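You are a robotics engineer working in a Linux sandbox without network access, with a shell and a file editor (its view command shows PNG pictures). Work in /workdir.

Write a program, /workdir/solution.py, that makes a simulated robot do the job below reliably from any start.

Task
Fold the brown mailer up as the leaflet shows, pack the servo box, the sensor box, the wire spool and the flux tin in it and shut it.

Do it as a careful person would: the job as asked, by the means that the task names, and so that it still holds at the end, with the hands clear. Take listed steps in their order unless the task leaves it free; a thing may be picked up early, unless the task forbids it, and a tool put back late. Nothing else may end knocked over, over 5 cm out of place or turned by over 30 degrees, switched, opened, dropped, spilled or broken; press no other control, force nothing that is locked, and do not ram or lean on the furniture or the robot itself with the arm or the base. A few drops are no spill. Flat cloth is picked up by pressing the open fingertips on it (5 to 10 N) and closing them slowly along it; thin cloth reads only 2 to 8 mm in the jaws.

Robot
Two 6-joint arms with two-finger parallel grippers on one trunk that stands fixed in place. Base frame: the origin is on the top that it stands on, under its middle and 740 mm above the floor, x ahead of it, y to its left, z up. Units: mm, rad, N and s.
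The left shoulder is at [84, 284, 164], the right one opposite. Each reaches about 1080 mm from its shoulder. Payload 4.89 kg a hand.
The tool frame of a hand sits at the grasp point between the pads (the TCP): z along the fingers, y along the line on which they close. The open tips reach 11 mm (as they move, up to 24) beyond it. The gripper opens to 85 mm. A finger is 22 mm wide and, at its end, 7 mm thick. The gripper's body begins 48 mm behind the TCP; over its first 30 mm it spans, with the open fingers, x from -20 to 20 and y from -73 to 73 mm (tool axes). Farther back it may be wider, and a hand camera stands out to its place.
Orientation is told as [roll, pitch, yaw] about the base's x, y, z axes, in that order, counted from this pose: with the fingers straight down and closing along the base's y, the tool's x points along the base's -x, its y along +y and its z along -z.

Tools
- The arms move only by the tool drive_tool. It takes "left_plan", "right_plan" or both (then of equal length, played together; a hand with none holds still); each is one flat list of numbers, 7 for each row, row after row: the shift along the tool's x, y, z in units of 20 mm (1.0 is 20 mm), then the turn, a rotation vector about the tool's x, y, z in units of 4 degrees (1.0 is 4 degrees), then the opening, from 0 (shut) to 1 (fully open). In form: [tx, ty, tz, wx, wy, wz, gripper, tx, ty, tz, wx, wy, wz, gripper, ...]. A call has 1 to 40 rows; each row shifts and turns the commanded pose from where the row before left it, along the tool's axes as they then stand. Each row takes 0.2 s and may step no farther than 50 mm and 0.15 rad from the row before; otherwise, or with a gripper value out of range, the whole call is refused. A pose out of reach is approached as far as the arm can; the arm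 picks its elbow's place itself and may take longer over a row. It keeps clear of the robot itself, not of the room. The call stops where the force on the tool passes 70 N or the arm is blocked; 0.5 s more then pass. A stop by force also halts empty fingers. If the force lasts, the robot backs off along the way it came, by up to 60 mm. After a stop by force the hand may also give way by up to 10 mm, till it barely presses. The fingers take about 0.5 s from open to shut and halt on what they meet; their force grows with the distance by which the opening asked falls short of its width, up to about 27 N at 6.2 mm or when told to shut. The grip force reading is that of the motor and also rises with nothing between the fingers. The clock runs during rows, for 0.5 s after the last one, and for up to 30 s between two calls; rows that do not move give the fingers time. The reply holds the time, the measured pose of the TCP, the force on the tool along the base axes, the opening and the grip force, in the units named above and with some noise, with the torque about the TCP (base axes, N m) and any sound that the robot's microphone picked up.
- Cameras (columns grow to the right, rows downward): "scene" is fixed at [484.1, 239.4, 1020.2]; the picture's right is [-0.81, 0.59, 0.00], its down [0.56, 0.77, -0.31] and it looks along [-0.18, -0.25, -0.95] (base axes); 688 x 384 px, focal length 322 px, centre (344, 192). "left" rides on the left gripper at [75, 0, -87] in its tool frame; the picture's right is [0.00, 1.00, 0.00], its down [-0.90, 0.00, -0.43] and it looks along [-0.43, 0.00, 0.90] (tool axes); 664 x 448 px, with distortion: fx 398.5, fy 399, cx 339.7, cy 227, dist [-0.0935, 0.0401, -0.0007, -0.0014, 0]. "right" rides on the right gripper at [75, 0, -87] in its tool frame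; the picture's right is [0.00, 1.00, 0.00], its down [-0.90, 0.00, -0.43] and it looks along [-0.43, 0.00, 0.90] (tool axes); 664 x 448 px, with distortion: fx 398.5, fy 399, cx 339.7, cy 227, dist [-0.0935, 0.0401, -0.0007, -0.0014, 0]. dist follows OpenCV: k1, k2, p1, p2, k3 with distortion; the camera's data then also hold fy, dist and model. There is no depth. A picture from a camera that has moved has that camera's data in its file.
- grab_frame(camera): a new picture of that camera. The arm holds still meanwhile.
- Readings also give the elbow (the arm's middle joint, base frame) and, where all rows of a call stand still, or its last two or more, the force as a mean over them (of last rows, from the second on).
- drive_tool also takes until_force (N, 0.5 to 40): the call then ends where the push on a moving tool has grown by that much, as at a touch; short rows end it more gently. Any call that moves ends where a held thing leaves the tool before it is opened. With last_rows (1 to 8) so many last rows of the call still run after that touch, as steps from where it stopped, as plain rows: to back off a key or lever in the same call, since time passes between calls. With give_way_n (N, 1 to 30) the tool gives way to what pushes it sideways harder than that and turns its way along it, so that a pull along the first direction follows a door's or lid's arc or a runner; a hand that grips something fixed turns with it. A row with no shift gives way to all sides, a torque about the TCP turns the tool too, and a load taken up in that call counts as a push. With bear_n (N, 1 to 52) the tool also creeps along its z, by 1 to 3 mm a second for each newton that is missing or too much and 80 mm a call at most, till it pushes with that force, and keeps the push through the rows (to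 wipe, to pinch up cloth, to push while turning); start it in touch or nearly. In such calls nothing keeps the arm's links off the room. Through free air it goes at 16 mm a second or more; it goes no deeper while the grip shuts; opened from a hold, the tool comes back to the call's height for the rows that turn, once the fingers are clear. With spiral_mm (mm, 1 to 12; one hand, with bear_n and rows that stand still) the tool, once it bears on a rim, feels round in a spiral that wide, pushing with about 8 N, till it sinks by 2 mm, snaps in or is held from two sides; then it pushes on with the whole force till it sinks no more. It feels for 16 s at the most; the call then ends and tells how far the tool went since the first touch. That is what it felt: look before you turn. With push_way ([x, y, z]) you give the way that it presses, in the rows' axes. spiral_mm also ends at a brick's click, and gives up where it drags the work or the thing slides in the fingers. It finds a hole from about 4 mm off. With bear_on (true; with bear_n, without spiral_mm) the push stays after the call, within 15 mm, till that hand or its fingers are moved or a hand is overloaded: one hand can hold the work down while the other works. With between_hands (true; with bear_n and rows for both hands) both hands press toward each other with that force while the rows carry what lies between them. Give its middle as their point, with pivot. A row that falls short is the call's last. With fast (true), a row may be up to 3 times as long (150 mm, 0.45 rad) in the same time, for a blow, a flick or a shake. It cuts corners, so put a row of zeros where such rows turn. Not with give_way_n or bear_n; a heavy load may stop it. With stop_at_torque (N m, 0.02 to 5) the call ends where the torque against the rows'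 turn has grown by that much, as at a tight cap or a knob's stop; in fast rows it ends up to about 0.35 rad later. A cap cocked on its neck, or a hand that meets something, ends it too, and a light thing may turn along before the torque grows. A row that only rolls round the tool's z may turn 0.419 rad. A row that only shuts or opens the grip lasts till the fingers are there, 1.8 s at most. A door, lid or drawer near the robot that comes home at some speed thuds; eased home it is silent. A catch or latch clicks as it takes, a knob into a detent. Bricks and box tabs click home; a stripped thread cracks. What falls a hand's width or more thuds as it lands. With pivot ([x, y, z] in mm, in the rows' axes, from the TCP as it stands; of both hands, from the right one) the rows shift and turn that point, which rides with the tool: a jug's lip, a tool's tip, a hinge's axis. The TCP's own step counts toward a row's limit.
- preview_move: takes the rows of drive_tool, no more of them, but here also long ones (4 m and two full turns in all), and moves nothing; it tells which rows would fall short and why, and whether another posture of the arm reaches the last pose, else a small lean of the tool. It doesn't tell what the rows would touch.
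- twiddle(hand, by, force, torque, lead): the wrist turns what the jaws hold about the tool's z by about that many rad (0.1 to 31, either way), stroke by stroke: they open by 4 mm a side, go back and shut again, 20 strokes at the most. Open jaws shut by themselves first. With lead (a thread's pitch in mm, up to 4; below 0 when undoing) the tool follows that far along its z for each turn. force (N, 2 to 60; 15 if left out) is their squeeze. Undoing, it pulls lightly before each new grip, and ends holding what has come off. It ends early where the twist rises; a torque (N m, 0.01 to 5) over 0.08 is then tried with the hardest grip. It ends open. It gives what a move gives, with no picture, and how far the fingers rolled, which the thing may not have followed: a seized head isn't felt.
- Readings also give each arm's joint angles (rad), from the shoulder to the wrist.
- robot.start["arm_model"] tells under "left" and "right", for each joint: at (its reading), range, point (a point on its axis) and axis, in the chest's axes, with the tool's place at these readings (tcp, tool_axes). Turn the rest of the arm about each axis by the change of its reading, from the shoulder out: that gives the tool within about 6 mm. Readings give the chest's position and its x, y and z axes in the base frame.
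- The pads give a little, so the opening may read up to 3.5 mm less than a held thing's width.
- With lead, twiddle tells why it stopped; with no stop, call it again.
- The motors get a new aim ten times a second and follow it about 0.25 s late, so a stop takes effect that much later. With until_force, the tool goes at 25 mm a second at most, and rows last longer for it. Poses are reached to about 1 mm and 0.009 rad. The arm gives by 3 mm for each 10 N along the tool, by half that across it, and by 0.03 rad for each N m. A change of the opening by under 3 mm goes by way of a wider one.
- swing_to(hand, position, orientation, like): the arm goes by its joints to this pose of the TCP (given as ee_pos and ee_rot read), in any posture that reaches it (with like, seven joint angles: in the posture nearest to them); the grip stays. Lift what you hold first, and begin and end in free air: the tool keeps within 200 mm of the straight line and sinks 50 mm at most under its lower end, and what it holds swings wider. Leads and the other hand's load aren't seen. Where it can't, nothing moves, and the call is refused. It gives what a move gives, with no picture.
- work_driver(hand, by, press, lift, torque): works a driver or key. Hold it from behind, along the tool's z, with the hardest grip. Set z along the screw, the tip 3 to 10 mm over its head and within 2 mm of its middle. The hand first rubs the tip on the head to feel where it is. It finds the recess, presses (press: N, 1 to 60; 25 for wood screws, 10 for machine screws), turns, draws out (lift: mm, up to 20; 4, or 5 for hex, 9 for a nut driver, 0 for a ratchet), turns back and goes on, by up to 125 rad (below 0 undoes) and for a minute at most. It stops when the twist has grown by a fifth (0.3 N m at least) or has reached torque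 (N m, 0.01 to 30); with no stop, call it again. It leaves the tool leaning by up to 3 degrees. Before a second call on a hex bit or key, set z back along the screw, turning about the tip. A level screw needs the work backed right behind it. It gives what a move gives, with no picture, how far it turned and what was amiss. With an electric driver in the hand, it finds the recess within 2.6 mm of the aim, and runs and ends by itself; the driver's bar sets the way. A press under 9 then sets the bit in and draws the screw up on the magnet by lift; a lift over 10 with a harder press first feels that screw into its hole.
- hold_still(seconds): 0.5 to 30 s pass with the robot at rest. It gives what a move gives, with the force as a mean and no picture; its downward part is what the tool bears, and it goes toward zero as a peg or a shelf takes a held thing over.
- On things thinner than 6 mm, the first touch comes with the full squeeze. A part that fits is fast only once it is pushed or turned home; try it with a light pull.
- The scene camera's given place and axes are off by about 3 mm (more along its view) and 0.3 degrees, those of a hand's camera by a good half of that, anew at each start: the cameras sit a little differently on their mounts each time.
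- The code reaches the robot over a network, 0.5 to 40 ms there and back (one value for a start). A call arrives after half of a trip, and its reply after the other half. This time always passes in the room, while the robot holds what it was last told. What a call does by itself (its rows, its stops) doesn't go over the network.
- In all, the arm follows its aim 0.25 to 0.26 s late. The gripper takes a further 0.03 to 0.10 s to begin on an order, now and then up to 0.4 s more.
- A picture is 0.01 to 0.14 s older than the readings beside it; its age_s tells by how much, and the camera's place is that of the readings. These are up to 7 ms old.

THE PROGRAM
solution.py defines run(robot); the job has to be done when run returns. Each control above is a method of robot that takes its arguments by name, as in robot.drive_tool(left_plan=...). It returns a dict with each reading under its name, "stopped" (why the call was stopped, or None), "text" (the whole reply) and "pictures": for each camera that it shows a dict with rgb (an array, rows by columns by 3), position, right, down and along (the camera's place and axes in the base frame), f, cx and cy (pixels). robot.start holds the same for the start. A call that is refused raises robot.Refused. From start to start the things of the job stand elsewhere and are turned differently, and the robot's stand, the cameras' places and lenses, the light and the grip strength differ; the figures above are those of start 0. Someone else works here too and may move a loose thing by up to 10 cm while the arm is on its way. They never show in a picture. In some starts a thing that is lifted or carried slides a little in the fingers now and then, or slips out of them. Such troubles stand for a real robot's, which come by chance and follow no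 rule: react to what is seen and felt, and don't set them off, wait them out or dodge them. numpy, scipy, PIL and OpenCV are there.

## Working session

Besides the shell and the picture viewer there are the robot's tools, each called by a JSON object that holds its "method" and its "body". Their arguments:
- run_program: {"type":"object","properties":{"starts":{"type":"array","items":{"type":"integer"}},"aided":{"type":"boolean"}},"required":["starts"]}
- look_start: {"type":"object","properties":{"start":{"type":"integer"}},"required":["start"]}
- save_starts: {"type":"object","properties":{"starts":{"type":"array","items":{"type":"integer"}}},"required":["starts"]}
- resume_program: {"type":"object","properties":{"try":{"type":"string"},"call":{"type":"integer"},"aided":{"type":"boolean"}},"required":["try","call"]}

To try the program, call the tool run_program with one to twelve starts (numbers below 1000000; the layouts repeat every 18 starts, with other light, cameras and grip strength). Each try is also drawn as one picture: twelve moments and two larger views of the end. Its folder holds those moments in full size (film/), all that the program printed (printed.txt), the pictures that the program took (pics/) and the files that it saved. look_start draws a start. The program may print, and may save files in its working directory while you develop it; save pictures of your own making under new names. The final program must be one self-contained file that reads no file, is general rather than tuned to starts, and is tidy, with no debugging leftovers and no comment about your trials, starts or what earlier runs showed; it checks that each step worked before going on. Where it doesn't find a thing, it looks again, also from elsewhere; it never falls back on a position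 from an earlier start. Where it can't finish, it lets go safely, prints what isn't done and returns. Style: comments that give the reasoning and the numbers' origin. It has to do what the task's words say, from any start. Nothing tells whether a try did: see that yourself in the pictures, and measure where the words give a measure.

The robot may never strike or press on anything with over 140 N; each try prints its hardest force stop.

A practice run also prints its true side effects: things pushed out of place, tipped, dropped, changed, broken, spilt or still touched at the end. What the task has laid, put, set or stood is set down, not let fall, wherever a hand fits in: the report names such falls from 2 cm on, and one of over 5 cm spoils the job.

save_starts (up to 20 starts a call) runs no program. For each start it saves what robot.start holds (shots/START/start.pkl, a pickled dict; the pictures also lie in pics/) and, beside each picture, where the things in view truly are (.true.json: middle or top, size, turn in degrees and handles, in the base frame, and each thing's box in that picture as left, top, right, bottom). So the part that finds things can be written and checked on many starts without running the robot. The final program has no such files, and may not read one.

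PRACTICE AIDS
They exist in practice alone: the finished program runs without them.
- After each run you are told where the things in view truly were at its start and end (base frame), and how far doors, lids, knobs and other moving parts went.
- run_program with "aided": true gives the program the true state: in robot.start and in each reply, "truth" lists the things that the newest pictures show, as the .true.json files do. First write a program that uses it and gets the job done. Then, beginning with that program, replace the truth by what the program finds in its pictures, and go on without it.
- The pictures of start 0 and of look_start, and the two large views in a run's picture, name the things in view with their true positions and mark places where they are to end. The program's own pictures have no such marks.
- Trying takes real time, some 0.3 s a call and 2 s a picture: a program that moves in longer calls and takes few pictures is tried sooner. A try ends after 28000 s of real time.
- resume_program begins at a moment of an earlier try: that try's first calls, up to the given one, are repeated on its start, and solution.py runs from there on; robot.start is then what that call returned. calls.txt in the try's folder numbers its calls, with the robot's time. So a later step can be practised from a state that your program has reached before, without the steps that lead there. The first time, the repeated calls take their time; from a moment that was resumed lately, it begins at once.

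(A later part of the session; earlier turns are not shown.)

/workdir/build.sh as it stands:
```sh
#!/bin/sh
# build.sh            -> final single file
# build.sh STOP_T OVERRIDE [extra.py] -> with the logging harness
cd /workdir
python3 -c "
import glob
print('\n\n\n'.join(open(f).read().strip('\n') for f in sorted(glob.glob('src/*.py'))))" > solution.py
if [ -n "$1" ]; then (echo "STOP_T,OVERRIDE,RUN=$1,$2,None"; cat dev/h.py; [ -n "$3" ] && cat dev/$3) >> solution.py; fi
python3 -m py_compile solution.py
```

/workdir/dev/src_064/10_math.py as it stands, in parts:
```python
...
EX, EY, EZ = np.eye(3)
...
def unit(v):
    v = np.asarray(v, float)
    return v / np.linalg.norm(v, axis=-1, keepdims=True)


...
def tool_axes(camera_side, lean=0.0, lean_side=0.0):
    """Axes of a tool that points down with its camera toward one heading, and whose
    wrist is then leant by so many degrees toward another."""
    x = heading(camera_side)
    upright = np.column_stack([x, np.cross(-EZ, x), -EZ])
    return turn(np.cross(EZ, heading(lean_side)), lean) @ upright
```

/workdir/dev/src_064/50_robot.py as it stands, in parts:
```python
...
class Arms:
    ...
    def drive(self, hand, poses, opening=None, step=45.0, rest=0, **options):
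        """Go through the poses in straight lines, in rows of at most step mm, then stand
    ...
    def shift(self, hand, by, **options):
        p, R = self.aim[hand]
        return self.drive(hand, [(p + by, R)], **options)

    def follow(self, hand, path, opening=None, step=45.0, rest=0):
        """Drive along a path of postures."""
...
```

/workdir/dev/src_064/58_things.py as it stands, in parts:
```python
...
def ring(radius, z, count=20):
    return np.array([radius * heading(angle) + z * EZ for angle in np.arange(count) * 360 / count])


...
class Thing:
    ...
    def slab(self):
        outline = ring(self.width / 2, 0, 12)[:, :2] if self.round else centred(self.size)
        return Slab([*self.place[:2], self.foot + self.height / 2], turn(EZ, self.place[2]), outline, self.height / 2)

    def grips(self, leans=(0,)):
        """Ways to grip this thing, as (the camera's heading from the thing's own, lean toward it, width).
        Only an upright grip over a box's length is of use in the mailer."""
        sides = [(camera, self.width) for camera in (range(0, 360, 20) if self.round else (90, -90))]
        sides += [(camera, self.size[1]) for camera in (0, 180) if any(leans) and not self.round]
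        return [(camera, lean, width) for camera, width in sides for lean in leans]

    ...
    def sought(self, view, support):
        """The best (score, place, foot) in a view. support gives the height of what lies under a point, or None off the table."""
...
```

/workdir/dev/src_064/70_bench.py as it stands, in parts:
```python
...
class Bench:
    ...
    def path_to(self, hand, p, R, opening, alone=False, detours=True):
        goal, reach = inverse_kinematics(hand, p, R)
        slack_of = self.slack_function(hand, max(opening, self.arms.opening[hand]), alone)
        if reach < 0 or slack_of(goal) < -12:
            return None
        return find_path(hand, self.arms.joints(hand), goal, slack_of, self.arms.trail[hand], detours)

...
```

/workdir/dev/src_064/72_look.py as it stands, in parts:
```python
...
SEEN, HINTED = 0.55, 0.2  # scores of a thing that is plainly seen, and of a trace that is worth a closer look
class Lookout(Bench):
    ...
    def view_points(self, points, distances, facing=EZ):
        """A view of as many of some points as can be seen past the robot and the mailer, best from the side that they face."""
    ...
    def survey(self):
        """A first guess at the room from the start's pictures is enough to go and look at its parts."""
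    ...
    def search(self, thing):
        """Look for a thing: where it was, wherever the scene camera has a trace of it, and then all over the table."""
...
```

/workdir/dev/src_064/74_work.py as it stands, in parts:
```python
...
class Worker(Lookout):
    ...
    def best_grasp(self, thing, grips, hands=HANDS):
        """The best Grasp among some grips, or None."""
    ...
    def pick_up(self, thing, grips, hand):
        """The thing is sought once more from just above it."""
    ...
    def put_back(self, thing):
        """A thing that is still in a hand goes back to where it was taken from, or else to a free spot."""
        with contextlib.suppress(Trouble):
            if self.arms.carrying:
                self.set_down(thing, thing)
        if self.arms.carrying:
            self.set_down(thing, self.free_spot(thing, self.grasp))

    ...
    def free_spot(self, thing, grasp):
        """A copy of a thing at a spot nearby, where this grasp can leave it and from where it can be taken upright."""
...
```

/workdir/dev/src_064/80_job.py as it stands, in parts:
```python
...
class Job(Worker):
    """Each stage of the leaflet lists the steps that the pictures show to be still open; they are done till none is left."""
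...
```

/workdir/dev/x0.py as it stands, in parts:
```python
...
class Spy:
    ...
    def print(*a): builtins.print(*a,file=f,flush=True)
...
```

```bash
cd /workdir && grep -n "LEANS\s*=\|^LEANS\|GRIP_HEIGHT\s*[,=]\|BOX_HEIGHT\s*[,=]\|LOAD_RADIUS" src/*.py | head; grep -n "def tool_axes" -A14 src/*.py; for d in runs/0[4-6]*_start*; do f=$d/log.txt; [ -f $f ] || f=$d/printed.txt; if grep -q "pack the flux" $f 2>/dev/null || grep -q "left the tool" $f 2>/dev/null; then echo -n "$(basename $d):$(grep -c 'left the tool' $f) "; fi; done; echo; sed -n 1,115p src/70_bench.py
```

```text
src/30_mailer.py:58:BOX_HEIGHT = WALL_HEIGHT + CARD
src/60_moves.py:5:GRIP_HEIGHT = 5.0  # of the fingertips above the foot of a thing that they pick up
src/70_bench.py:3:LOAD_RADIUS = np.array([42.0])  # round the middle of the pads, enough for any of the things to pack
src/70_bench.py:25:                past = slab_gap(card + self.room.things, balls[..., :PAD_BALLS, :].mean(-2, keepdims=True), LOAD_RADIUS)
src/74_work.py:7:LEANS = (0, 15, -15, 30, -30, 45, -45)
src/74_work.py:390:            around = middle + ring(LOAD_RADIUS[0], 0, 8)
src/74_work.py:393:            if level and slab_gap(about, middle[None] + 10 * EZ, LOAD_RADIUS) > 8:
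src/10_math.py:79:def tool_axes(camera_side, lean=0.0, lean_side=0.0):
src/10_math.py-80-    """Axes of a tool that points down with its camera toward one heading, and whose
src/10_math.py-81-    wrist is then leant by so many degrees toward another."""
src/10_math.py-82-    x = heading(camera_side)
src/10_math.py-83-    upright = np.column_stack([x, np.cross(-EZ, x), -EZ])
src/10_math.py-84-    return turn(np.cross(EZ, heading(lean_side)), lean) @ upright
src/10_math.py-85-
040_start2:3 041_start2:2 043_start0:0 043_start11:0 043_start5:0 043_start7:0 045_start23:0 045_start28:0 045_start29:0 045_start36:0 048_start38:0 048_start41:3 048_start43:0 048_start44:0 048_start47:0 048_start50:0 048_start52:0 051_start69:0 051_start73:0 051_start83:0 052_start59:0 052_start62:0 052_start64:0 052_start68:0 053_start54:0 053_start74:0 053_start78:0 053_start88:0 054_start57:0 054_start61:0 054_start66:0 055_start63:0 055_start71:0 055_start80:0 055_start82:0 055_start86:0 055_start87:0 056_start101:0 056_start106:0 056_start72:0 056_start75:0 056_start79:0 056_start91:0 057_start100:0 057_start77:0 057_start89:0 057_start92:0 057_start96:0 057_start98:0 058_start102:0 058_start104:0 058_start90:0 058_start97:0 058_start99:0 059_start108:1 059_start109:0 059_start111:0 059_start119:0 059_start122:1 059_start124:0 062_start112:0 062_start121:0 062_start130:0 062_start148:0 063_start110:1 063_start116:0 063_start118:0 063_start123:0 063_start127:0 063_start137:0 063_start139:0 063_start157:0 064_start107:0 064_start113:0 064_start114:0 064_start115:0 064_start117:0 064_start120:1 064_start125:2 064_start133:0 

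# ---------------------------------------------------------------------------- getting about
LOAD_RADIUS = np.array([42.0])  # round the middle of the pads, enough for any of the things to pack
HOMES = np.array(list(itertools.product((150.0, 300, 450), (-280, -420, -560), (330, 430))))  # for the right hand


class Bench:
    """The robot at its table: gets the hands about."""

    def __init__(self, robot):
        self.arms, self.rng = Arms(robot), np.random.default_rng(2)
        self.room = self.leaflet = self.mailer = self.holding = None

    def slack_function(self, hand, opening, alone=False):
        other = self.arms.balls(OTHER[hand])
        other = [part[-len(LINK_RADII):][FIXED_LINKS] for part in other] if alone else other
        card = list(self.mailer.slabs().values()) if self.mailer else []
        gripper = np.zeros(len(gripper_balls(opening)[1]), bool)
        moving, outer = ~np.r_[gripper, FIXED_LINKS], ~np.r_[gripper, LOW_LINKS]

        def slack_of(q):
            slack, balls, radii = self.room.arm_slack(hand, q, opening)
            if self.arms.carrying == hand:
                # The ball round a load is wider than the load, so a lack of this gap counts for less.
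                past = slab_gap(card + self.room.things, balls[..., :PAD_BALLS, :].mean(-2, keepdims=True), LOAD_RADIUS)
                slack = np.minimum(slack, np.maximum(past, past / 2))
            # Work may lie closer to the leaflet than travel should, so a lack of that gap counts for less.
            past_leaflet = slab_gap([self.leaflet], balls[..., outer, :], radii[outer]) - LEAFLET_GAP
            return np.minimum.reduce([slack, ball_gap(balls, radii, *other) - HANDS_GAP - 6 - self.room.caution,
                                      np.maximum(past_leaflet, past_leaflet / 4),
                                      slab_gap(card, balls[..., moving, :], radii[moving]) - 12])
        return slack_of

    def path_to(self, hand, p, R, opening, alone=False, detours=True):
        goal, reach = inverse_kinematics(hand, p, R)
        slack_of = self.slack_function(hand, max(opening, self.arms.opening[hand]), alone)
        if reach < 0 or slack_of(goal) < -12:
            return None
        return find_path(hand, self.arms.joints(hand), goal, slack_of, self.arms.trail[hand], detours)

    def travel(self, hand, p, R, opening):
        """Take a hand through free air to a pose; the other arm makes way if need be."""
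        path = self.path_to(hand, p, R, opening)
        if path is None and not self.holding:
            wanted = self.path_to(hand, p, R, opening, alone=True)
            if wanted:
                line = np.vstack([joint_line(a, b, 90) for a, b in zip(wanted, wanted[1:])])
                self.park(OTHER[hand], self.room.arm_slack(hand, line, opening, rough=True)[1:])
                path = self.path_to(hand, p, R, opening)
        if path is None:
            raise NoWay(f"the {hand} arm has no free way")
        self.arms.follow(hand, path, opening, rest=2)

    def park(self, hand, *keep_off):
        """Take an arm to the nearest posture that is well clear of some sets of balls."""
        arms = self.arms
        now, opening = arms.joints(hand), arms.opening[hand]
        balls = np.vstack([np.column_stack([b.reshape(-1, 3), np.resize(r, b.size // 3)]) for b, r in keep_off])
        balls = np.vstack([balls, balls + [0, 0, 70, 0]])  # an arm that hangs just over the other one boxes it in
        balls = balls[np.unique(np.round(balls / 25), axis=0, return_index=True)[1]]

        def gap_at(q):
            own, radii = self.room.arm_slack(hand, q, opening, rough=True)[1:]
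            moving = length(own - ARM_BASE * MIRROR[hand] * [1, 1, 0.5]) > 125
            return ball_gap(own[moving], radii[moving], balls[:, :3], balls[:, 3])

        if gap_at(now) > 45:
            return
        (p, R), rng, slack_of = arms.aim[hand], self.rng, self.slack_function(hand, opening)
        R = np.array([R, tool_axes(np.degrees(np.arctan2(R[1, 0], R[0, 0])))] * 150)
        p = p + rng.normal(size=(300, 3)) * [200, 200, 0] + EZ * rng.uniform(0, 350, (300, 1))
        for _ in range(5):
            q, reach = inverse_kinematics(hand, p, R)
            q = q[(reach > 0.05) & (slack_of(q) > 3)]
            gap = np.array([gap_at(posture) for posture in q])
            cost = length((q - now) * JOINT_SWEEP) + 8 * np.maximum(80 - gap, 0) + 15 * np.maximum(20 - slack_of(q), 0)
            for i in [i for i in np.argsort(cost) if gap[i] > HANDS_GAP + 15][:3]:
                path = find_path(hand, now, q[i], slack_of, arms.trail[hand])
                if path:
                    return arms.follow(hand, path)
            # Nothing nearby will do, so the search goes on round the clearest postures so far, and anywhere.
            q = q[np.argsort(-gap)[:15]].repeat(40, 0)
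            q = np.vstack([q + 0.25 * rng.normal(size=q.shape), any_postures(rng, 2000, *JOINT_RANGE.T)])
            p, R, _ = forward_kinematics(hand, q)
        raise NoWay(f"the {hand} arm cannot make way")

    def clear_away(self, hand, *keep_off):
        """Park an arm; if the other one has it boxed in, that one draws back first."""
        try:
            self.park(hand, *keep_off)
        except Trouble:
            balls, radii = self.arms.balls(hand)
            self.park(OTHER[hand], (balls, radii + 90))
            self.park(hand, *keep_off)

    def rise_over_leaflet(self, hand):
        """A hand may begin so close to the leaflet, even astride of its edge, that straight up is its only safe way."""
        lack = LEAFLET_SLOPE[2] + 2 * LEAFLET_GAP + tip_reach(FULL_OPENING) - self.arms.aim[hand][0][2]
        if lack > 0 and slab_gap([self.leaflet], *self.arms.balls(hand)) < 2 * LEAFLET_GAP:
            self.arms.shift(hand, lack * EZ, step=15)

    def go_home(self, hand):
        """Take an arm to a plain posture in open air on its own side, from which most ways are free."""
        arms, p = self.arms, HOMES * MIRROR[hand]
        q, reach = inverse_kinematics(hand, p, np.broadcast_to(TOOL_DOWN, (len(p), 3, 3)))
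        slack_of = self.slack_function(hand, arms.opening[hand])
        slack = np.minimum(slack_of(q), 100 * reach)
        for i in np.argsort(-slack)[:2]:
            path = slack[i] > 0 and find_path(hand, arms.joints(hand), q[i], slack_of, arms.trail[hand])
            if path:
                return arms.follow(hand, path)

    def swept(self, hand, move):
        return self.room.pose_slack(hand, *self.mailer.to_base(move.p, move.R), move.opening)[2:]
```

```bash
cd /workdir && sed -n 1,120p src/74_work.py
```

```text
# ---------------------------------------------------------------------------- working
HOLD_FORCE, DRAG_FORCE = 37.0, 7.0
ENTRY_FORCE, JAM_FORCE = 8, 32  # a hand that comes in should meet nothing, and no crease takes more than 20 N
DRAG_SHARE, DRAG_STROKE = 0.75, 100.0  # the card follows the fingertips by only this share of their way
DRAG_GRIPS = [hold for hold in ON_FLOOR + ON_LID if hold.cost < 1.5 and abs(hold.p[3, 0] + 18 * hold.R[3, 0, 2]) < 5]
LEANS = (0, 15, -15, 30, -30, 45, -45)
Grasp = collections.namedtuple("Grasp", "merit hand grip opening")


class Worker(Lookout):
    """Carries moves out."""

    def __init__(self, robot):
        super().__init__(robot)
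        self.grasp = None  # the last one with which a thing was taken
        self.barred = []  # places to which the mailer could not be slid from the present one

    def press(self, hand, way, newtons, farthest):
        """Go on that way, by so many mm at most, till the hand presses with this force."""
        arms = self.arms
        z = arms.aim[hand][1][:, 2]
        give = 0.15 * (way + z * (z @ way))  # the arm gives 0.3 mm per N along the tool, half that across
        gone = 0.0
        while (missing := newtons + arms.force(hand) @ way) > 0.15 * newtons:
            if gone > farthest + (5 if missing < newtons / 2 else 0):
                raise Trouble(f"the {hand} hand met nothing to press on")
            step = give * missing if missing < newtons - 3 else way * min(2.5, newtons * give @ way)
            arms.shift(hand, step, step=2, rest=2)
            gone += length(step)

    def take_hold(self, hand, hold, *keep_off, newtons=HOLD_FORCE):
        """The other arm first gets clear of the hold and of some more sets of balls."""
        if self.holding == (hand, hold):
            try:
                return self.park(OTHER[hand], *keep_off) if keep_off else None
            except Trouble:
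                pass
        self.let_go()
        arms = self.arms
        self.clear_away(OTHER[hand], self.swept(hand, hold), *keep_off)
        self.travel(hand, *hold.poses(self.mailer, entering=True)[0], hold.opening)
        self.glance(hand)
        poses, (p, R) = hold.poses(self.mailer, entering=True), hold.poses(self.mailer)[3]
        arms.vet(hand, poses[1:] + [(p - (0 if hold.clamps else 0.3 * newtons) * EZ, R)])
        arms.drive(hand, poses[1:3], step=25, rest=1)
        arms.drive(hand, poses[3:], step=5, rest=2)
        self.holding = hand, hold
        if not hold.clamps:
            return self.press(hand, -EZ, newtons, 22)
        arms.drive(hand, [], 0, rest=4)
        if not 1.0 < arms.width(hand) < 14:
            raise Trouble("the fingers missed the card")
        if hold.entry[0] is not hold.p:
            arms.drive(hand, hold.poses(self.mailer)[3:], step=2)
            self.press(hand, -EZ, 7, 6)
            self.set_back_wall(hand)

    def set_back_wall(self, hand):
        """The hand that has a back ear in its jaws turns the wall till the pictures show it at BACK_HELD."""
        for _ in range(3):
            self.mailer = self.mailer.folded({"back": BACK_HELD})
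            lid = self.mailer.folds["lid"]
            self.look(limits={"back": (78, 97), "lid": (lid - 8, lid + 8)}, keenness=0.6)
            lack = BACK_HELD - self.mailer.folds["back"]
            if abs(lack) < 1.7:
                return
            self.arms.drive(hand, [self.mailer.to_base(*with_back_wall(*self.in_mailer(hand), lack))], step=2, rest=2)
        self.mailer = self.mailer.folded({"back": BACK_HELD})

    def let_go(self):
        if self.holding:
            hand, hold = self.holding
            way_out = self.swept(hand, hold)
            if ball_gap(*way_out, *self.arms.balls(OTHER[hand])).min() < HANDS_GAP + 6:
                with contextlib.suppress(Trouble):
                    self.park(OTHER[hand], way_out)
            poses, self.holding = hold.poses(self.mailer), None
            poses = [(p + (self.arms.aim[hand][0] - poses[3][0]) * [1, 1, 0], R) for p, R in poses]
            if hold.clamps:
                self.arms.drive(hand, [], hold.opening, rest=3)
            self.arms.drive(hand, poses[2:3], step=4)
            self.arms.drive(hand, poses[1::-1], step=30)

    def retreat(self):
        """After a step that went wrong, each hand leaves the card along its fingers, the holding one last."""
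        arms, card = self.arms, list(self.mailer.slabs().values())
        for hand in HANDS:
            p, R = arms.aim[hand]
            if not (self.holding and self.holding[0] == hand) and min(slab_gap(card, *arms.balls(hand)), p[2] - 50) < 20:
                with contextlib.suppress(Trouble):
                    if not arms.opening[hand] and arms.width(hand) > 1 and arms.carrying != hand:
                        arms.drive(hand, [], arms.width(hand) + 14, rest=3)
                    arms.drive(hand, [(p + 3 * EZ - 15 * R[:, 2], R)], step=4)
                    arms.drive(hand, [(p + 10 * EZ - 80 * R[:, 2], R)], step=15)
        with contextlib.suppress(Trouble):
            self.let_go()

    def in_mailer(self, hand):
        """A hand's aim in the mailer's frame."""
        p, R = self.arms.aim[hand]
        return self.mailer.from_base(p), self.mailer.axes.T @ R

    def slide(self, hand, grip, chain):
        """Slide the mailer over the table through a chain of places, or drag it a stroke along that."""
        if not grip.clamps:
            self.let_go()  # fingers that press as hard as a hold does would jam on the table
            chain = chain[np.r_[0, np.cumsum(length(np.diff(chain[:, :2], axis=0)))] < DRAG_STROKE]
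            chain = chain[0] + (chain - chain[0]) / DRAG_SHARE
            p, axes = placed(chain, grip.p[[1, 3]])
            slack = self.room.pose_slack(hand, p, axes[:, None] @ grip.R[[1, 3]], grip.opening)[0].min(1)
            chain = chain[:max(np.cumprod(slack > -4).sum(), 2)]
        p, axes = placed(chain, grip.p)
        R, rims = axes @ grip.R[3], placed(chain, rim_points(self.mailer.folds))[0]
        passed = self.room.pose_slack(hand, np.vstack([p[:, 3], p[-1]]), np.vstack([R, R[[-1] * 4]]), grip.opening)[2:]
        self.take_hold(hand, grip, passed, (rims, np.full(rims.shape[1], 10.0)), newtons=DRAG_FORCE)
        start, (held, held_axes) = self.mailer.place, self.in_mailer(hand)
        p, R = placed(chain, held[None])[0][:, 0], axes @ held_axes
        try:
            if grip.clamps:
```

```bash
cd /workdir && cat > dev/x32.py <<'E'
def flip(b,t,lean):
    if t.place is None: b.search(t)
    g=b.best_grasp(t,[g for g in t.grips((-55,)) if g[2]==t.width]) or b.best_grasp(t,[g for g in t.grips((-40,)) if g[2]==t.width])
    moved=b.free_spot(t,g); b.pick_up(t,[g.grip],g.hand)
    for z in (50,70,90,110,130,150,180):
        for side in range(0,360,20):
            R=tool_axes(side,lean+g.grip[1],side); p=np.r_[moved.place[:2],z]
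            path=b.path_to(g.hand,p,R,0,detours=z>80)
            if path:
                b.arms.follow(g.hand,path,0,rest=2); b.arms.carrying=None; b.arms.drive(g.hand,[],70,rest=6); b.arms.shift(g.hand,80*EZ,step=20)
                t.place,t.foot=moved.place,moved.foot; t.fell=True
                print('(FLIPPED',t.name,z,')'); return
    b.put_back(t)
def RUN(robot):
    b=Job(robot); b.survey()
    for t,lean in zip(b.things[::-1],(160,160,160,90)):
        try:
            flip(b,t,lean)
            for d,f in ((330,EZ),(420,unit([.4,0,1])),(200,EZ)):
                v=b.view_points(t.slab().origin+ring(60,0,8),(d,),f); T=robot.T[t.name]
                print('(SEEN',v.rec['call'],v.camera,t.name,T['centre'],T.get('tilt'),t.sought(v,b.support),')')
            t.place=np.r_[T['centre'][:2],T['yaw']]
        except Exception as e: print('(ERR',repr(e),')')
E
./build.sh 4000 0 x32.py
```

```text
(no output)
```

{"method": "run_program", "body": {"starts": [0,2,5,7], "aided": true}}

```text
start 0: the program ran to its end; ended at 190 s after 95 calls; force stops 0; side effects: wire spool was dropped, not set down; servo box was dropped, not set down; servo box was let fall 5 cm into its place; wire spool was let fall 14 cm into its place; picture: runs/065_start0/film.png
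truly, at the start (base frame, mm): brown mailer middle [306.0, -88.0, 2.0], turned 73.0 degrees; servo box middle [228.0, 219.0, 17.0], turned 17.0 degrees; brown mailer inside top [302.0, -87.0, 3.0], turned 73.0 degrees; sensor box middle [289.0, 351.0, 17.0], turned 7.0 degrees; wire spool middle [315.0, 239.0, 17.0], turned 13.0 degrees; flux tin middle [201.0, 331.0, 17.0], turned 33.0 degrees; brown mailer right front ear middle [420.0, -3.0, 2.0], turned to -0.0 degrees (shut 90.0, open 0.0); packing board middle [258.0, 287.0, 4.0], turned 13.0 degrees; brown mailer right wall top middle [351.0, 60.0, 2.0], turned to 0.0 degrees (shut 90.0, open 0.0); brown mailer right inner wall middle [361.0, 91.0, 2.0], turned to 0.0 degrees (shut 90.0, open 0.0); brown mailer right outer wall middle [342.0, 29.0, 2.0], turned to -0.0 degrees (shut 90.0, open 0.0); brown mailer front wall middle [387.0, -113.0, 2.0], turned to 0.0 degrees (shut 90.0, open 0.0); brown mailer right back ear middle [259.0, 47.0, 2.0], turned to 0.0 degrees (shut 90.0, open 0.0); brown mailer back wall middle [224.0, -62.0, 2.0], turned to -0.0 degrees (shut 90.0, open 0.0); brown mailer left front ear middle [352.0, -222.0, 2.0], turned to -0.0 degrees (shut 90.0, open 0.0); brown mailer right lid wing middle [173.0, 61.0, 2.0], turned to 0.0 degrees (shut 90.0, open 0.0)
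truly, at the end (base frame, mm): brown mailer middle [306.0, -88.0, 2.0], turned 73.0 degrees; servo box middle [208.0, 223.0, 26.0], turned -90.0 degrees; brown mailer inside top [302.0, -87.0, 3.0], turned 73.0 degrees; sensor box middle [290.0, 352.0, 17.0], turned 8.0 degrees; wire spool middle [301.0, 243.0, 17.0], turned -102.0 degrees; flux tin middle [200.0, 331.0, 17.0], turned 33.0 degrees; packing board middle [258.0, 287.0, 4.0], turned 13.0 degrees; brown mailer right inner wall middle [361.0, 91.0, 2.0], turned to 0.0 degrees (shut 90.0, open 0.0); brown mailer right back ear middle [259.0, 47.0, 2.0], turned to 0.0 degrees (shut 90.0, open 0.0); brown mailer right lid wing middle [173.0, 61.0, 2.0], turned to 0.0 degrees (shut 90.0, open 0.0); brown mailer right outer wall middle [342.0, 29.0, 2.0], turned to -0.0 degrees (shut 90.0, open 0.0); brown mailer right front ear middle [420.0, -3.0, 2.0], turned to -0.0 degrees (shut 90.0, open 0.0); brown mailer lid middle [144.0, -38.0, 2.0], turned to -0.0 degrees (shut 90.0, open 0.0); brown mailer back wall middle [224.0, -62.0, 2.0], turned to -0.0 degrees (shut 90.0, open 0.0); brown mailer tuck flap middle [67.0, -14.0, 2.0], turned to -0.0 degrees (shut 90.0, open 0.0); brown mailer front wall middle [387.0, -113.0, 2.0], turned to 0.0 degrees (shut 90.0, open 0.0)
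truly, parts that move: brown mailer right front ear turns from 90 (shut) to 0 (open) degrees: -0 at the start, -0 to -0 on the way, -0 at the end; brown mailer right wall top turns from 90 (shut) to 0 (open) degrees: 0 at the start, 0 to 0 on the way, 0 at the end; brown mailer right inner wall turns from 90 (shut) to 0 (open) degrees: 0 at the start, 0 to 0 on the way, 0 at the end; brown mailer right outer wall turns from 90 (shut) to 0 (open) degrees: -0 at the start, -0 to -0 on the way, -0 at the end; brown mailer front wall turns from 90 (shut) to 0 (open) degrees: 0 at the start, 0 to 0 on the way, 0 at the end; brown mailer right back ear turns from 90 (shut) to 0 (open) degrees: 0 at the start, 0 to 0 on the way, 0 at the end; brown mailer back wall turns from 90 (shut) to 0 (open) degrees: -0 at the start, -0 to -0 on the way, -0 at the end; brown mailer left front ear turns from 90 (shut) to 0 (open) degrees: -0 at the start, -0 to -0 on the way, -0 at the end

start 2: the program ran to its end; ended at 96 s after 36 calls; force stops 1, the hardest at 533 N; side effects: goods board was pushed out of place; flux tin was dropped, not set down; pressed on assembly bench with the arm or base; pressed on window with the arm or base; picture: runs/065_start2/film.png
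truly, at the start (base frame, mm): brown mailer middle [323.0, -148.0, 2.0], turned 96.0 degrees; servo box middle [182.0, 310.0, 17.0], turned -95.0 degrees; brown mailer inside top [319.0, -149.0, 3.0], turned 96.0 degrees; sensor box middle [282.0, 203.0, 17.0], turned -105.0 degrees; wire spool middle [168.0, 221.0, 17.0], turned -99.0 degrees; flux tin middle [296.0, 292.0, 17.0], turned -79.0 degrees; packing board middle [234.0, 256.0, 4.0], turned -99.0 degrees; brown mailer right front ear middle [395.0, -26.0, 2.0], turned to -0.0 degrees (shut 90.0, open 0.0); brown mailer front wall middle [408.0, -140.0, 2.0], turned to -0.0 degrees (shut 90.0, open 0.0); brown mailer left front ear middle [418.0, -254.0, 2.0], turned to -0.0 degrees (shut 90.0, open 0.0); brown mailer right outer wall middle [311.0, -26.0, 2.0], turned to -0.0 degrees (shut 90.0, open 0.0); brown mailer right wall top middle [308.0, 6.0, 2.0], turned to 0.0 degrees (shut 90.0, open 0.0); brown mailer right inner wall middle [305.0, 38.0, 2.0], turned to 0.0 degrees (shut 90.0, open 0.0); brown mailer left outer wall middle [335.0, -270.0, 2.0], turned to -0.0 degrees (shut 90.0, open 0.0); brown mailer left wall top middle [338.0, -302.0, 2.0], turned to 0.0 degrees (shut 90.0, open 0.0); brown mailer right back ear middle [228.0, -42.0, 2.0], turned to 0.0 degrees (shut 90.0, open 0.0)
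truly, at the end (base frame, mm): brown mailer middle [323.0, -148.0, 2.0], turned 96.0 degrees; servo box middle [79.0, 420.0, 17.0], turned -82.0 degrees; brown mailer inside top [319.0, -149.0, 3.0], turned 96.0 degrees; sensor box middle [178.0, 372.0, 17.0], turned -81.0 degrees; wire spool middle [91.0, 341.0, 17.0], turned -82.0 degrees; flux tin middle [199.0, 466.0, 17.0], turned -105.0 degrees; brown mailer tuck flap middle [74.0, -173.0, 2.0], turned to -0.0 degrees (shut 90.0, open 0.0); brown mailer lid middle [154.0, -165.0, 2.0], turned to -0.0 degrees (shut 90.0, open 0.0); brown mailer right lid wing middle [143.0, -62.0, 2.0], turned to 0.0 degrees (shut 90.0, open 0.0); brown mailer left lid wing middle [163.0, -268.0, 2.0], turned to 0.0 degrees (shut 90.0, open 0.0); brown mailer back wall middle [238.0, -157.0, 2.0], turned to -0.0 degrees (shut 90.0, open 0.0); brown mailer right back ear middle [228.0, -42.0, 2.0], turned to 0.0 degrees (shut 90.0, open 0.0); brown mailer left back ear middle [250.0, -271.0, 2.0], turned to 0.0 degrees (shut 90.0, open 0.0); mailer leaflet middle [-176.0, -100.0, 133.0], turned 89.0 degrees; brown mailer right outer wall middle [311.0, -26.0, 2.0], turned to -0.0 degrees (shut 90.0, open 0.0); packing board middle [109.0, 398.0, 4.0], turned -78.0 degrees
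truly, parts that move: brown mailer right front ear turns from 90 (shut) to 0 (open) degrees: -0 at the start, -0 to -0 on the way, -0 at the end; brown mailer front wall turns from 90 (shut) to 0 (open) degrees: -0 at the start, -0 to -0 on the way, -0 at the end; brown mailer left front ear turns from 90 (shut) to 0 (open) degrees: -0 at the start, -0 to -0 on the way, -0 at the end; brown mailer right outer wall turns from 90 (shut) to 0 (open) degrees: -0 at the start, -0 to -0 on the way, -0 at the end; brown mailer right wall top turns from 90 (shut) to 0 (open) degrees: 0 at the start, 0 to 0 on the way, 0 at the end; brown mailer right inner wall turns from 90 (shut) to 0 (open) degrees: 0 at the start, 0 to 0 on the way, 0 at the end; brown mailer left outer wall turns from 90 (shut) to 0 (open) degrees: -0 at the start, -0 to -0 on the way, -0 at the end; brown mailer left wall top turns from 90 (shut) to 0 (open) degrees: 0 at the start, 0 to 0 on the way, 0 at the end

start 5: the program ran to its end; ended at 191 s after 93 calls; force stops 0; side effects: wire spool was dropped, not set down; sensor box was dropped, not set down; servo box was dropped, not set down; servo box was let fall 5 cm into its place; sensor box was let fall 19 cm into its place; wire spool was let fall 14 cm into its place; picture: runs/065_start5/film.png
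truly, at the start (base frame, mm): brown mailer middle [302.0, -85.0, 2.0], turned 62.0 degrees; servo box middle [219.0, 314.0, 17.0], turned -6.0 degrees; brown mailer inside top [298.0, -83.0, 3.0], turned 62.0 degrees; sensor box middle [327.0, 413.0, 17.0], turned -16.0 degrees; wire spool middle [307.0, 299.0, 17.0], turned -10.0 degrees; flux tin middle [238.0, 428.0, 17.0], turned 10.0 degrees; packing board middle [273.0, 366.0, 4.0], turned -10.0 degrees; brown mailer right front ear middle [430.0, -24.0, 2.0], turned to -0.0 degrees (shut 90.0, open 0.0); brown mailer right wall top middle [375.0, 51.0, 2.0], turned to 0.0 degrees (shut 90.0, open 0.0); brown mailer right inner wall middle [390.0, 79.0, 2.0], turned to 0.0 degrees (shut 90.0, open 0.0); brown mailer right outer wall middle [360.0, 23.0, 2.0], turned to -0.0 degrees (shut 90.0, open 0.0); brown mailer front wall middle [377.0, -126.0, 2.0], turned to 0.0 degrees (shut 90.0, open 0.0); brown mailer right lid wing middle [201.0, 86.0, 2.0], turned to 0.0 degrees (shut 90.0, open 0.0); brown mailer right back ear middle [282.0, 56.0, 2.0], turned to 0.0 degrees (shut 90.0, open 0.0); brown mailer back wall middle [226.0, -45.0, 2.0], turned to -0.0 degrees (shut 90.0, open 0.0); brown mailer left front ear middle [322.0, -226.0, 2.0], turned to -0.0 degrees (shut 90.0, open 0.0)
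truly, at the end (base frame, mm): brown mailer middle [302.0, -85.0, 2.0], turned 62.0 degrees; servo box middle [226.0, 333.0, 26.0], turned -170.0 degrees; brown mailer inside top [298.0, -83.0, 3.0], turned 62.0 degrees; sensor box middle [348.0, 147.0, 9.0], turned -130.0 degrees; wire spool middle [303.0, 313.0, 17.0], turned -88.0 degrees; flux tin middle [238.0, 428.0, 17.0], turned 10.0 degrees; packing board middle [273.0, 366.0, 4.0], turned -10.0 degrees; brown mailer right inner wall middle [390.0, 79.0, 2.0], turned to 0.0 degrees (shut 90.0, open 0.0); brown mailer right wall top middle [375.0, 51.0, 2.0], turned to 0.0 degrees (shut 90.0, open 0.0); brown mailer right front ear middle [430.0, -24.0, 2.0], turned to -0.0 degrees (shut 90.0, open 0.0); brown mailer right outer wall middle [360.0, 23.0, 2.0], turned to -0.0 degrees (shut 90.0, open 0.0); brown mailer right back ear middle [282.0, 56.0, 2.0], turned to 0.0 degrees (shut 90.0, open 0.0); brown mailer right lid wing middle [201.0, 86.0, 2.0], turned to 0.0 degrees (shut 90.0, open 0.0); brown mailer front wall middle [377.0, -126.0, 2.0], turned to 0.0 degrees (shut 90.0, open 0.0); brown mailer back wall middle [226.0, -45.0, 2.0], turned to -0.0 degrees (shut 90.0, open 0.0); brown mailer lid middle [153.0, -5.0, 2.0], turned to -0.0 degrees (shut 90.0, open 0.0)
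truly, parts that move: brown mailer right front ear turns from 90 (shut) to 0 (open) degrees: -0 at the start, -0 to -0 on the way, -0 at the end; brown mailer right wall top turns from 90 (shut) to 0 (open) degrees: 0 at the start, 0 to 0 on the way, 0 at the end; brown mailer right inner wall turns from 90 (shut) to 0 (open) degrees: 0 at the start, 0 to 0 on the way, 0 at the end; brown mailer right outer wall turns from 90 (shut) to 0 (open) degrees: -0 at the start, -0 to -0 on the way, -0 at the end; brown mailer front wall turns from 90 (shut) to 0 (open) degrees: 0 at the start, 0 to 0 on the way, 0 at the end; brown mailer right lid wing turns from 90 (shut) to 0 (open) degrees: 0 at the start, 0 to 0 on the way, 0 at the end; brown mailer right back ear turns from 90 (shut) to 0 (open) degrees: 0 at the start, 0 to 0 on the way, 0 at the end; brown mailer back wall turns from 90 (shut) to 0 (open) degrees: -0 at the start, -0 to -0 on the way, -0 at the end

start 7: the program ran to its end; ended at 172 s after 71 calls; force stops 0; side effects: flux tin was dropped, not set down; wire spool was dropped, not set down; servo box was dropped, not set down; servo box was let fall 5 cm into its place; wire spool was let fall 14 cm into its place; flux tin was let fall 15 cm into its place; picture: runs/065_start7/film.png
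truly, at the start (base frame, mm): brown mailer middle [212.0, -92.0, 2.0], turned 62.0 degrees; servo box middle [186.0, 205.0, 17.0], turned 103.0 degrees; brown mailer inside top [209.0, -90.0, 3.0], turned 62.0 degrees; wire spool middle [172.0, 294.0, 17.0], turned 99.0 degrees; flux tin middle [73.0, 187.0, 17.0], turned 119.0 degrees; brown mailer right front ear middle [340.0, -29.0, 2.0], turned to -0.0 degrees (shut 90.0, open 0.0); brown mailer right inner wall middle [298.0, 74.0, 2.0], turned to 0.0 degrees (shut 90.0, open 0.0); brown mailer right wall top middle [284.0, 46.0, 2.0], turned to 0.0 degrees (shut 90.0, open 0.0); brown mailer right outer wall middle [269.0, 17.0, 2.0], turned to -0.0 degrees (shut 90.0, open 0.0); packing board middle [120.0, 240.0, 4.0], turned 99.0 degrees; brown mailer front wall middle [288.0, -131.0, 2.0], turned to 0.0 degrees (shut 90.0, open 0.0); brown mailer right back ear middle [191.0, 49.0, 2.0], turned to 0.0 degrees (shut 90.0, open 0.0); brown mailer right lid wing middle [109.0, 79.0, 2.0], turned to 0.0 degrees (shut 90.0, open 0.0); brown mailer back wall middle [136.0, -52.0, 2.0], turned to -0.0 degrees (shut 90.0, open 0.0)
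truly, at the end (base frame, mm): brown mailer middle [212.0, -92.0, 2.0], turned 62.0 degrees; servo box middle [170.0, 226.0, 26.0], turned -91.0 degrees; brown mailer inside top [209.0, -90.0, 3.0], turned 62.0 degrees; sensor box middle [59.0, 276.0, 17.0], turned 93.0 degrees; wire spool middle [104.0, 191.0, 17.0], turned -131.0 degrees; flux tin middle [45.0, 193.0, 17.0], turned -133.0 degrees; packing board middle [120.0, 240.0, 4.0], turned 99.0 degrees; brown mailer right back ear middle [191.0, 49.0, 2.0], turned to 0.0 degrees (shut 90.0, open 0.0); brown mailer right lid wing middle [109.0, 79.0, 2.0], turned to 0.0 degrees (shut 90.0, open 0.0); brown mailer right inner wall middle [298.0, 74.0, 2.0], turned to 0.0 degrees (shut 90.0, open 0.0); brown mailer right wall top middle [284.0, 46.0, 2.0], turned to 0.0 degrees (shut 90.0, open 0.0); brown mailer right outer wall middle [269.0, 17.0, 2.0], turned to -0.0 degrees (shut 90.0, open 0.0); brown mailer lid middle [62.0, -13.0, 2.0], turned to -0.0 degrees (shut 90.0, open 0.0); brown mailer back wall middle [136.0, -52.0, 2.0], turned to -0.0 degrees (shut 90.0, open 0.0); brown mailer right front ear middle [340.0, -29.0, 2.0], turned to -0.0 degrees (shut 90.0, open 0.0); brown mailer tuck flap middle [-9.0, 24.0, 2.0], turned to -0.0 degrees (shut 90.0, open 0.0)
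truly, parts that move: brown mailer right front ear turns from 90 (shut) to 0 (open) degrees: -0 at the start, -0 to -0 on the way, -0 at the end; brown mailer right inner wall turns from 90 (shut) to 0 (open) degrees: 0 at the start, 0 to 0 on the way, 0 at the end; brown mailer right wall top turns from 90 (shut) to 0 (open) degrees: 0 at the start, 0 to 0 on the way, 0 at the end; brown mailer right outer wall turns from 90 (shut) to 0 (open) degrees: -0 at the start, -0 to -0 on the way, -0 at the end; brown mailer front wall turns from 90 (shut) to 0 (open) degrees: 0 at the start, 0 to 0 on the way, 0 at the end; brown mailer right back ear turns from 90 (shut) to 0 (open) degrees: 0 at the start, 0 to 0 on the way, 0 at the end; brown mailer right lid wing turns from 90 (shut) to 0 (open) degrees: 0 at the start, 0 to 0 on the way, 0 at the end; brown mailer back wall turns from 90 (shut) to 0 (open) degrees: -0 at the start, -0 to -0 on the way, -0 at the end
```

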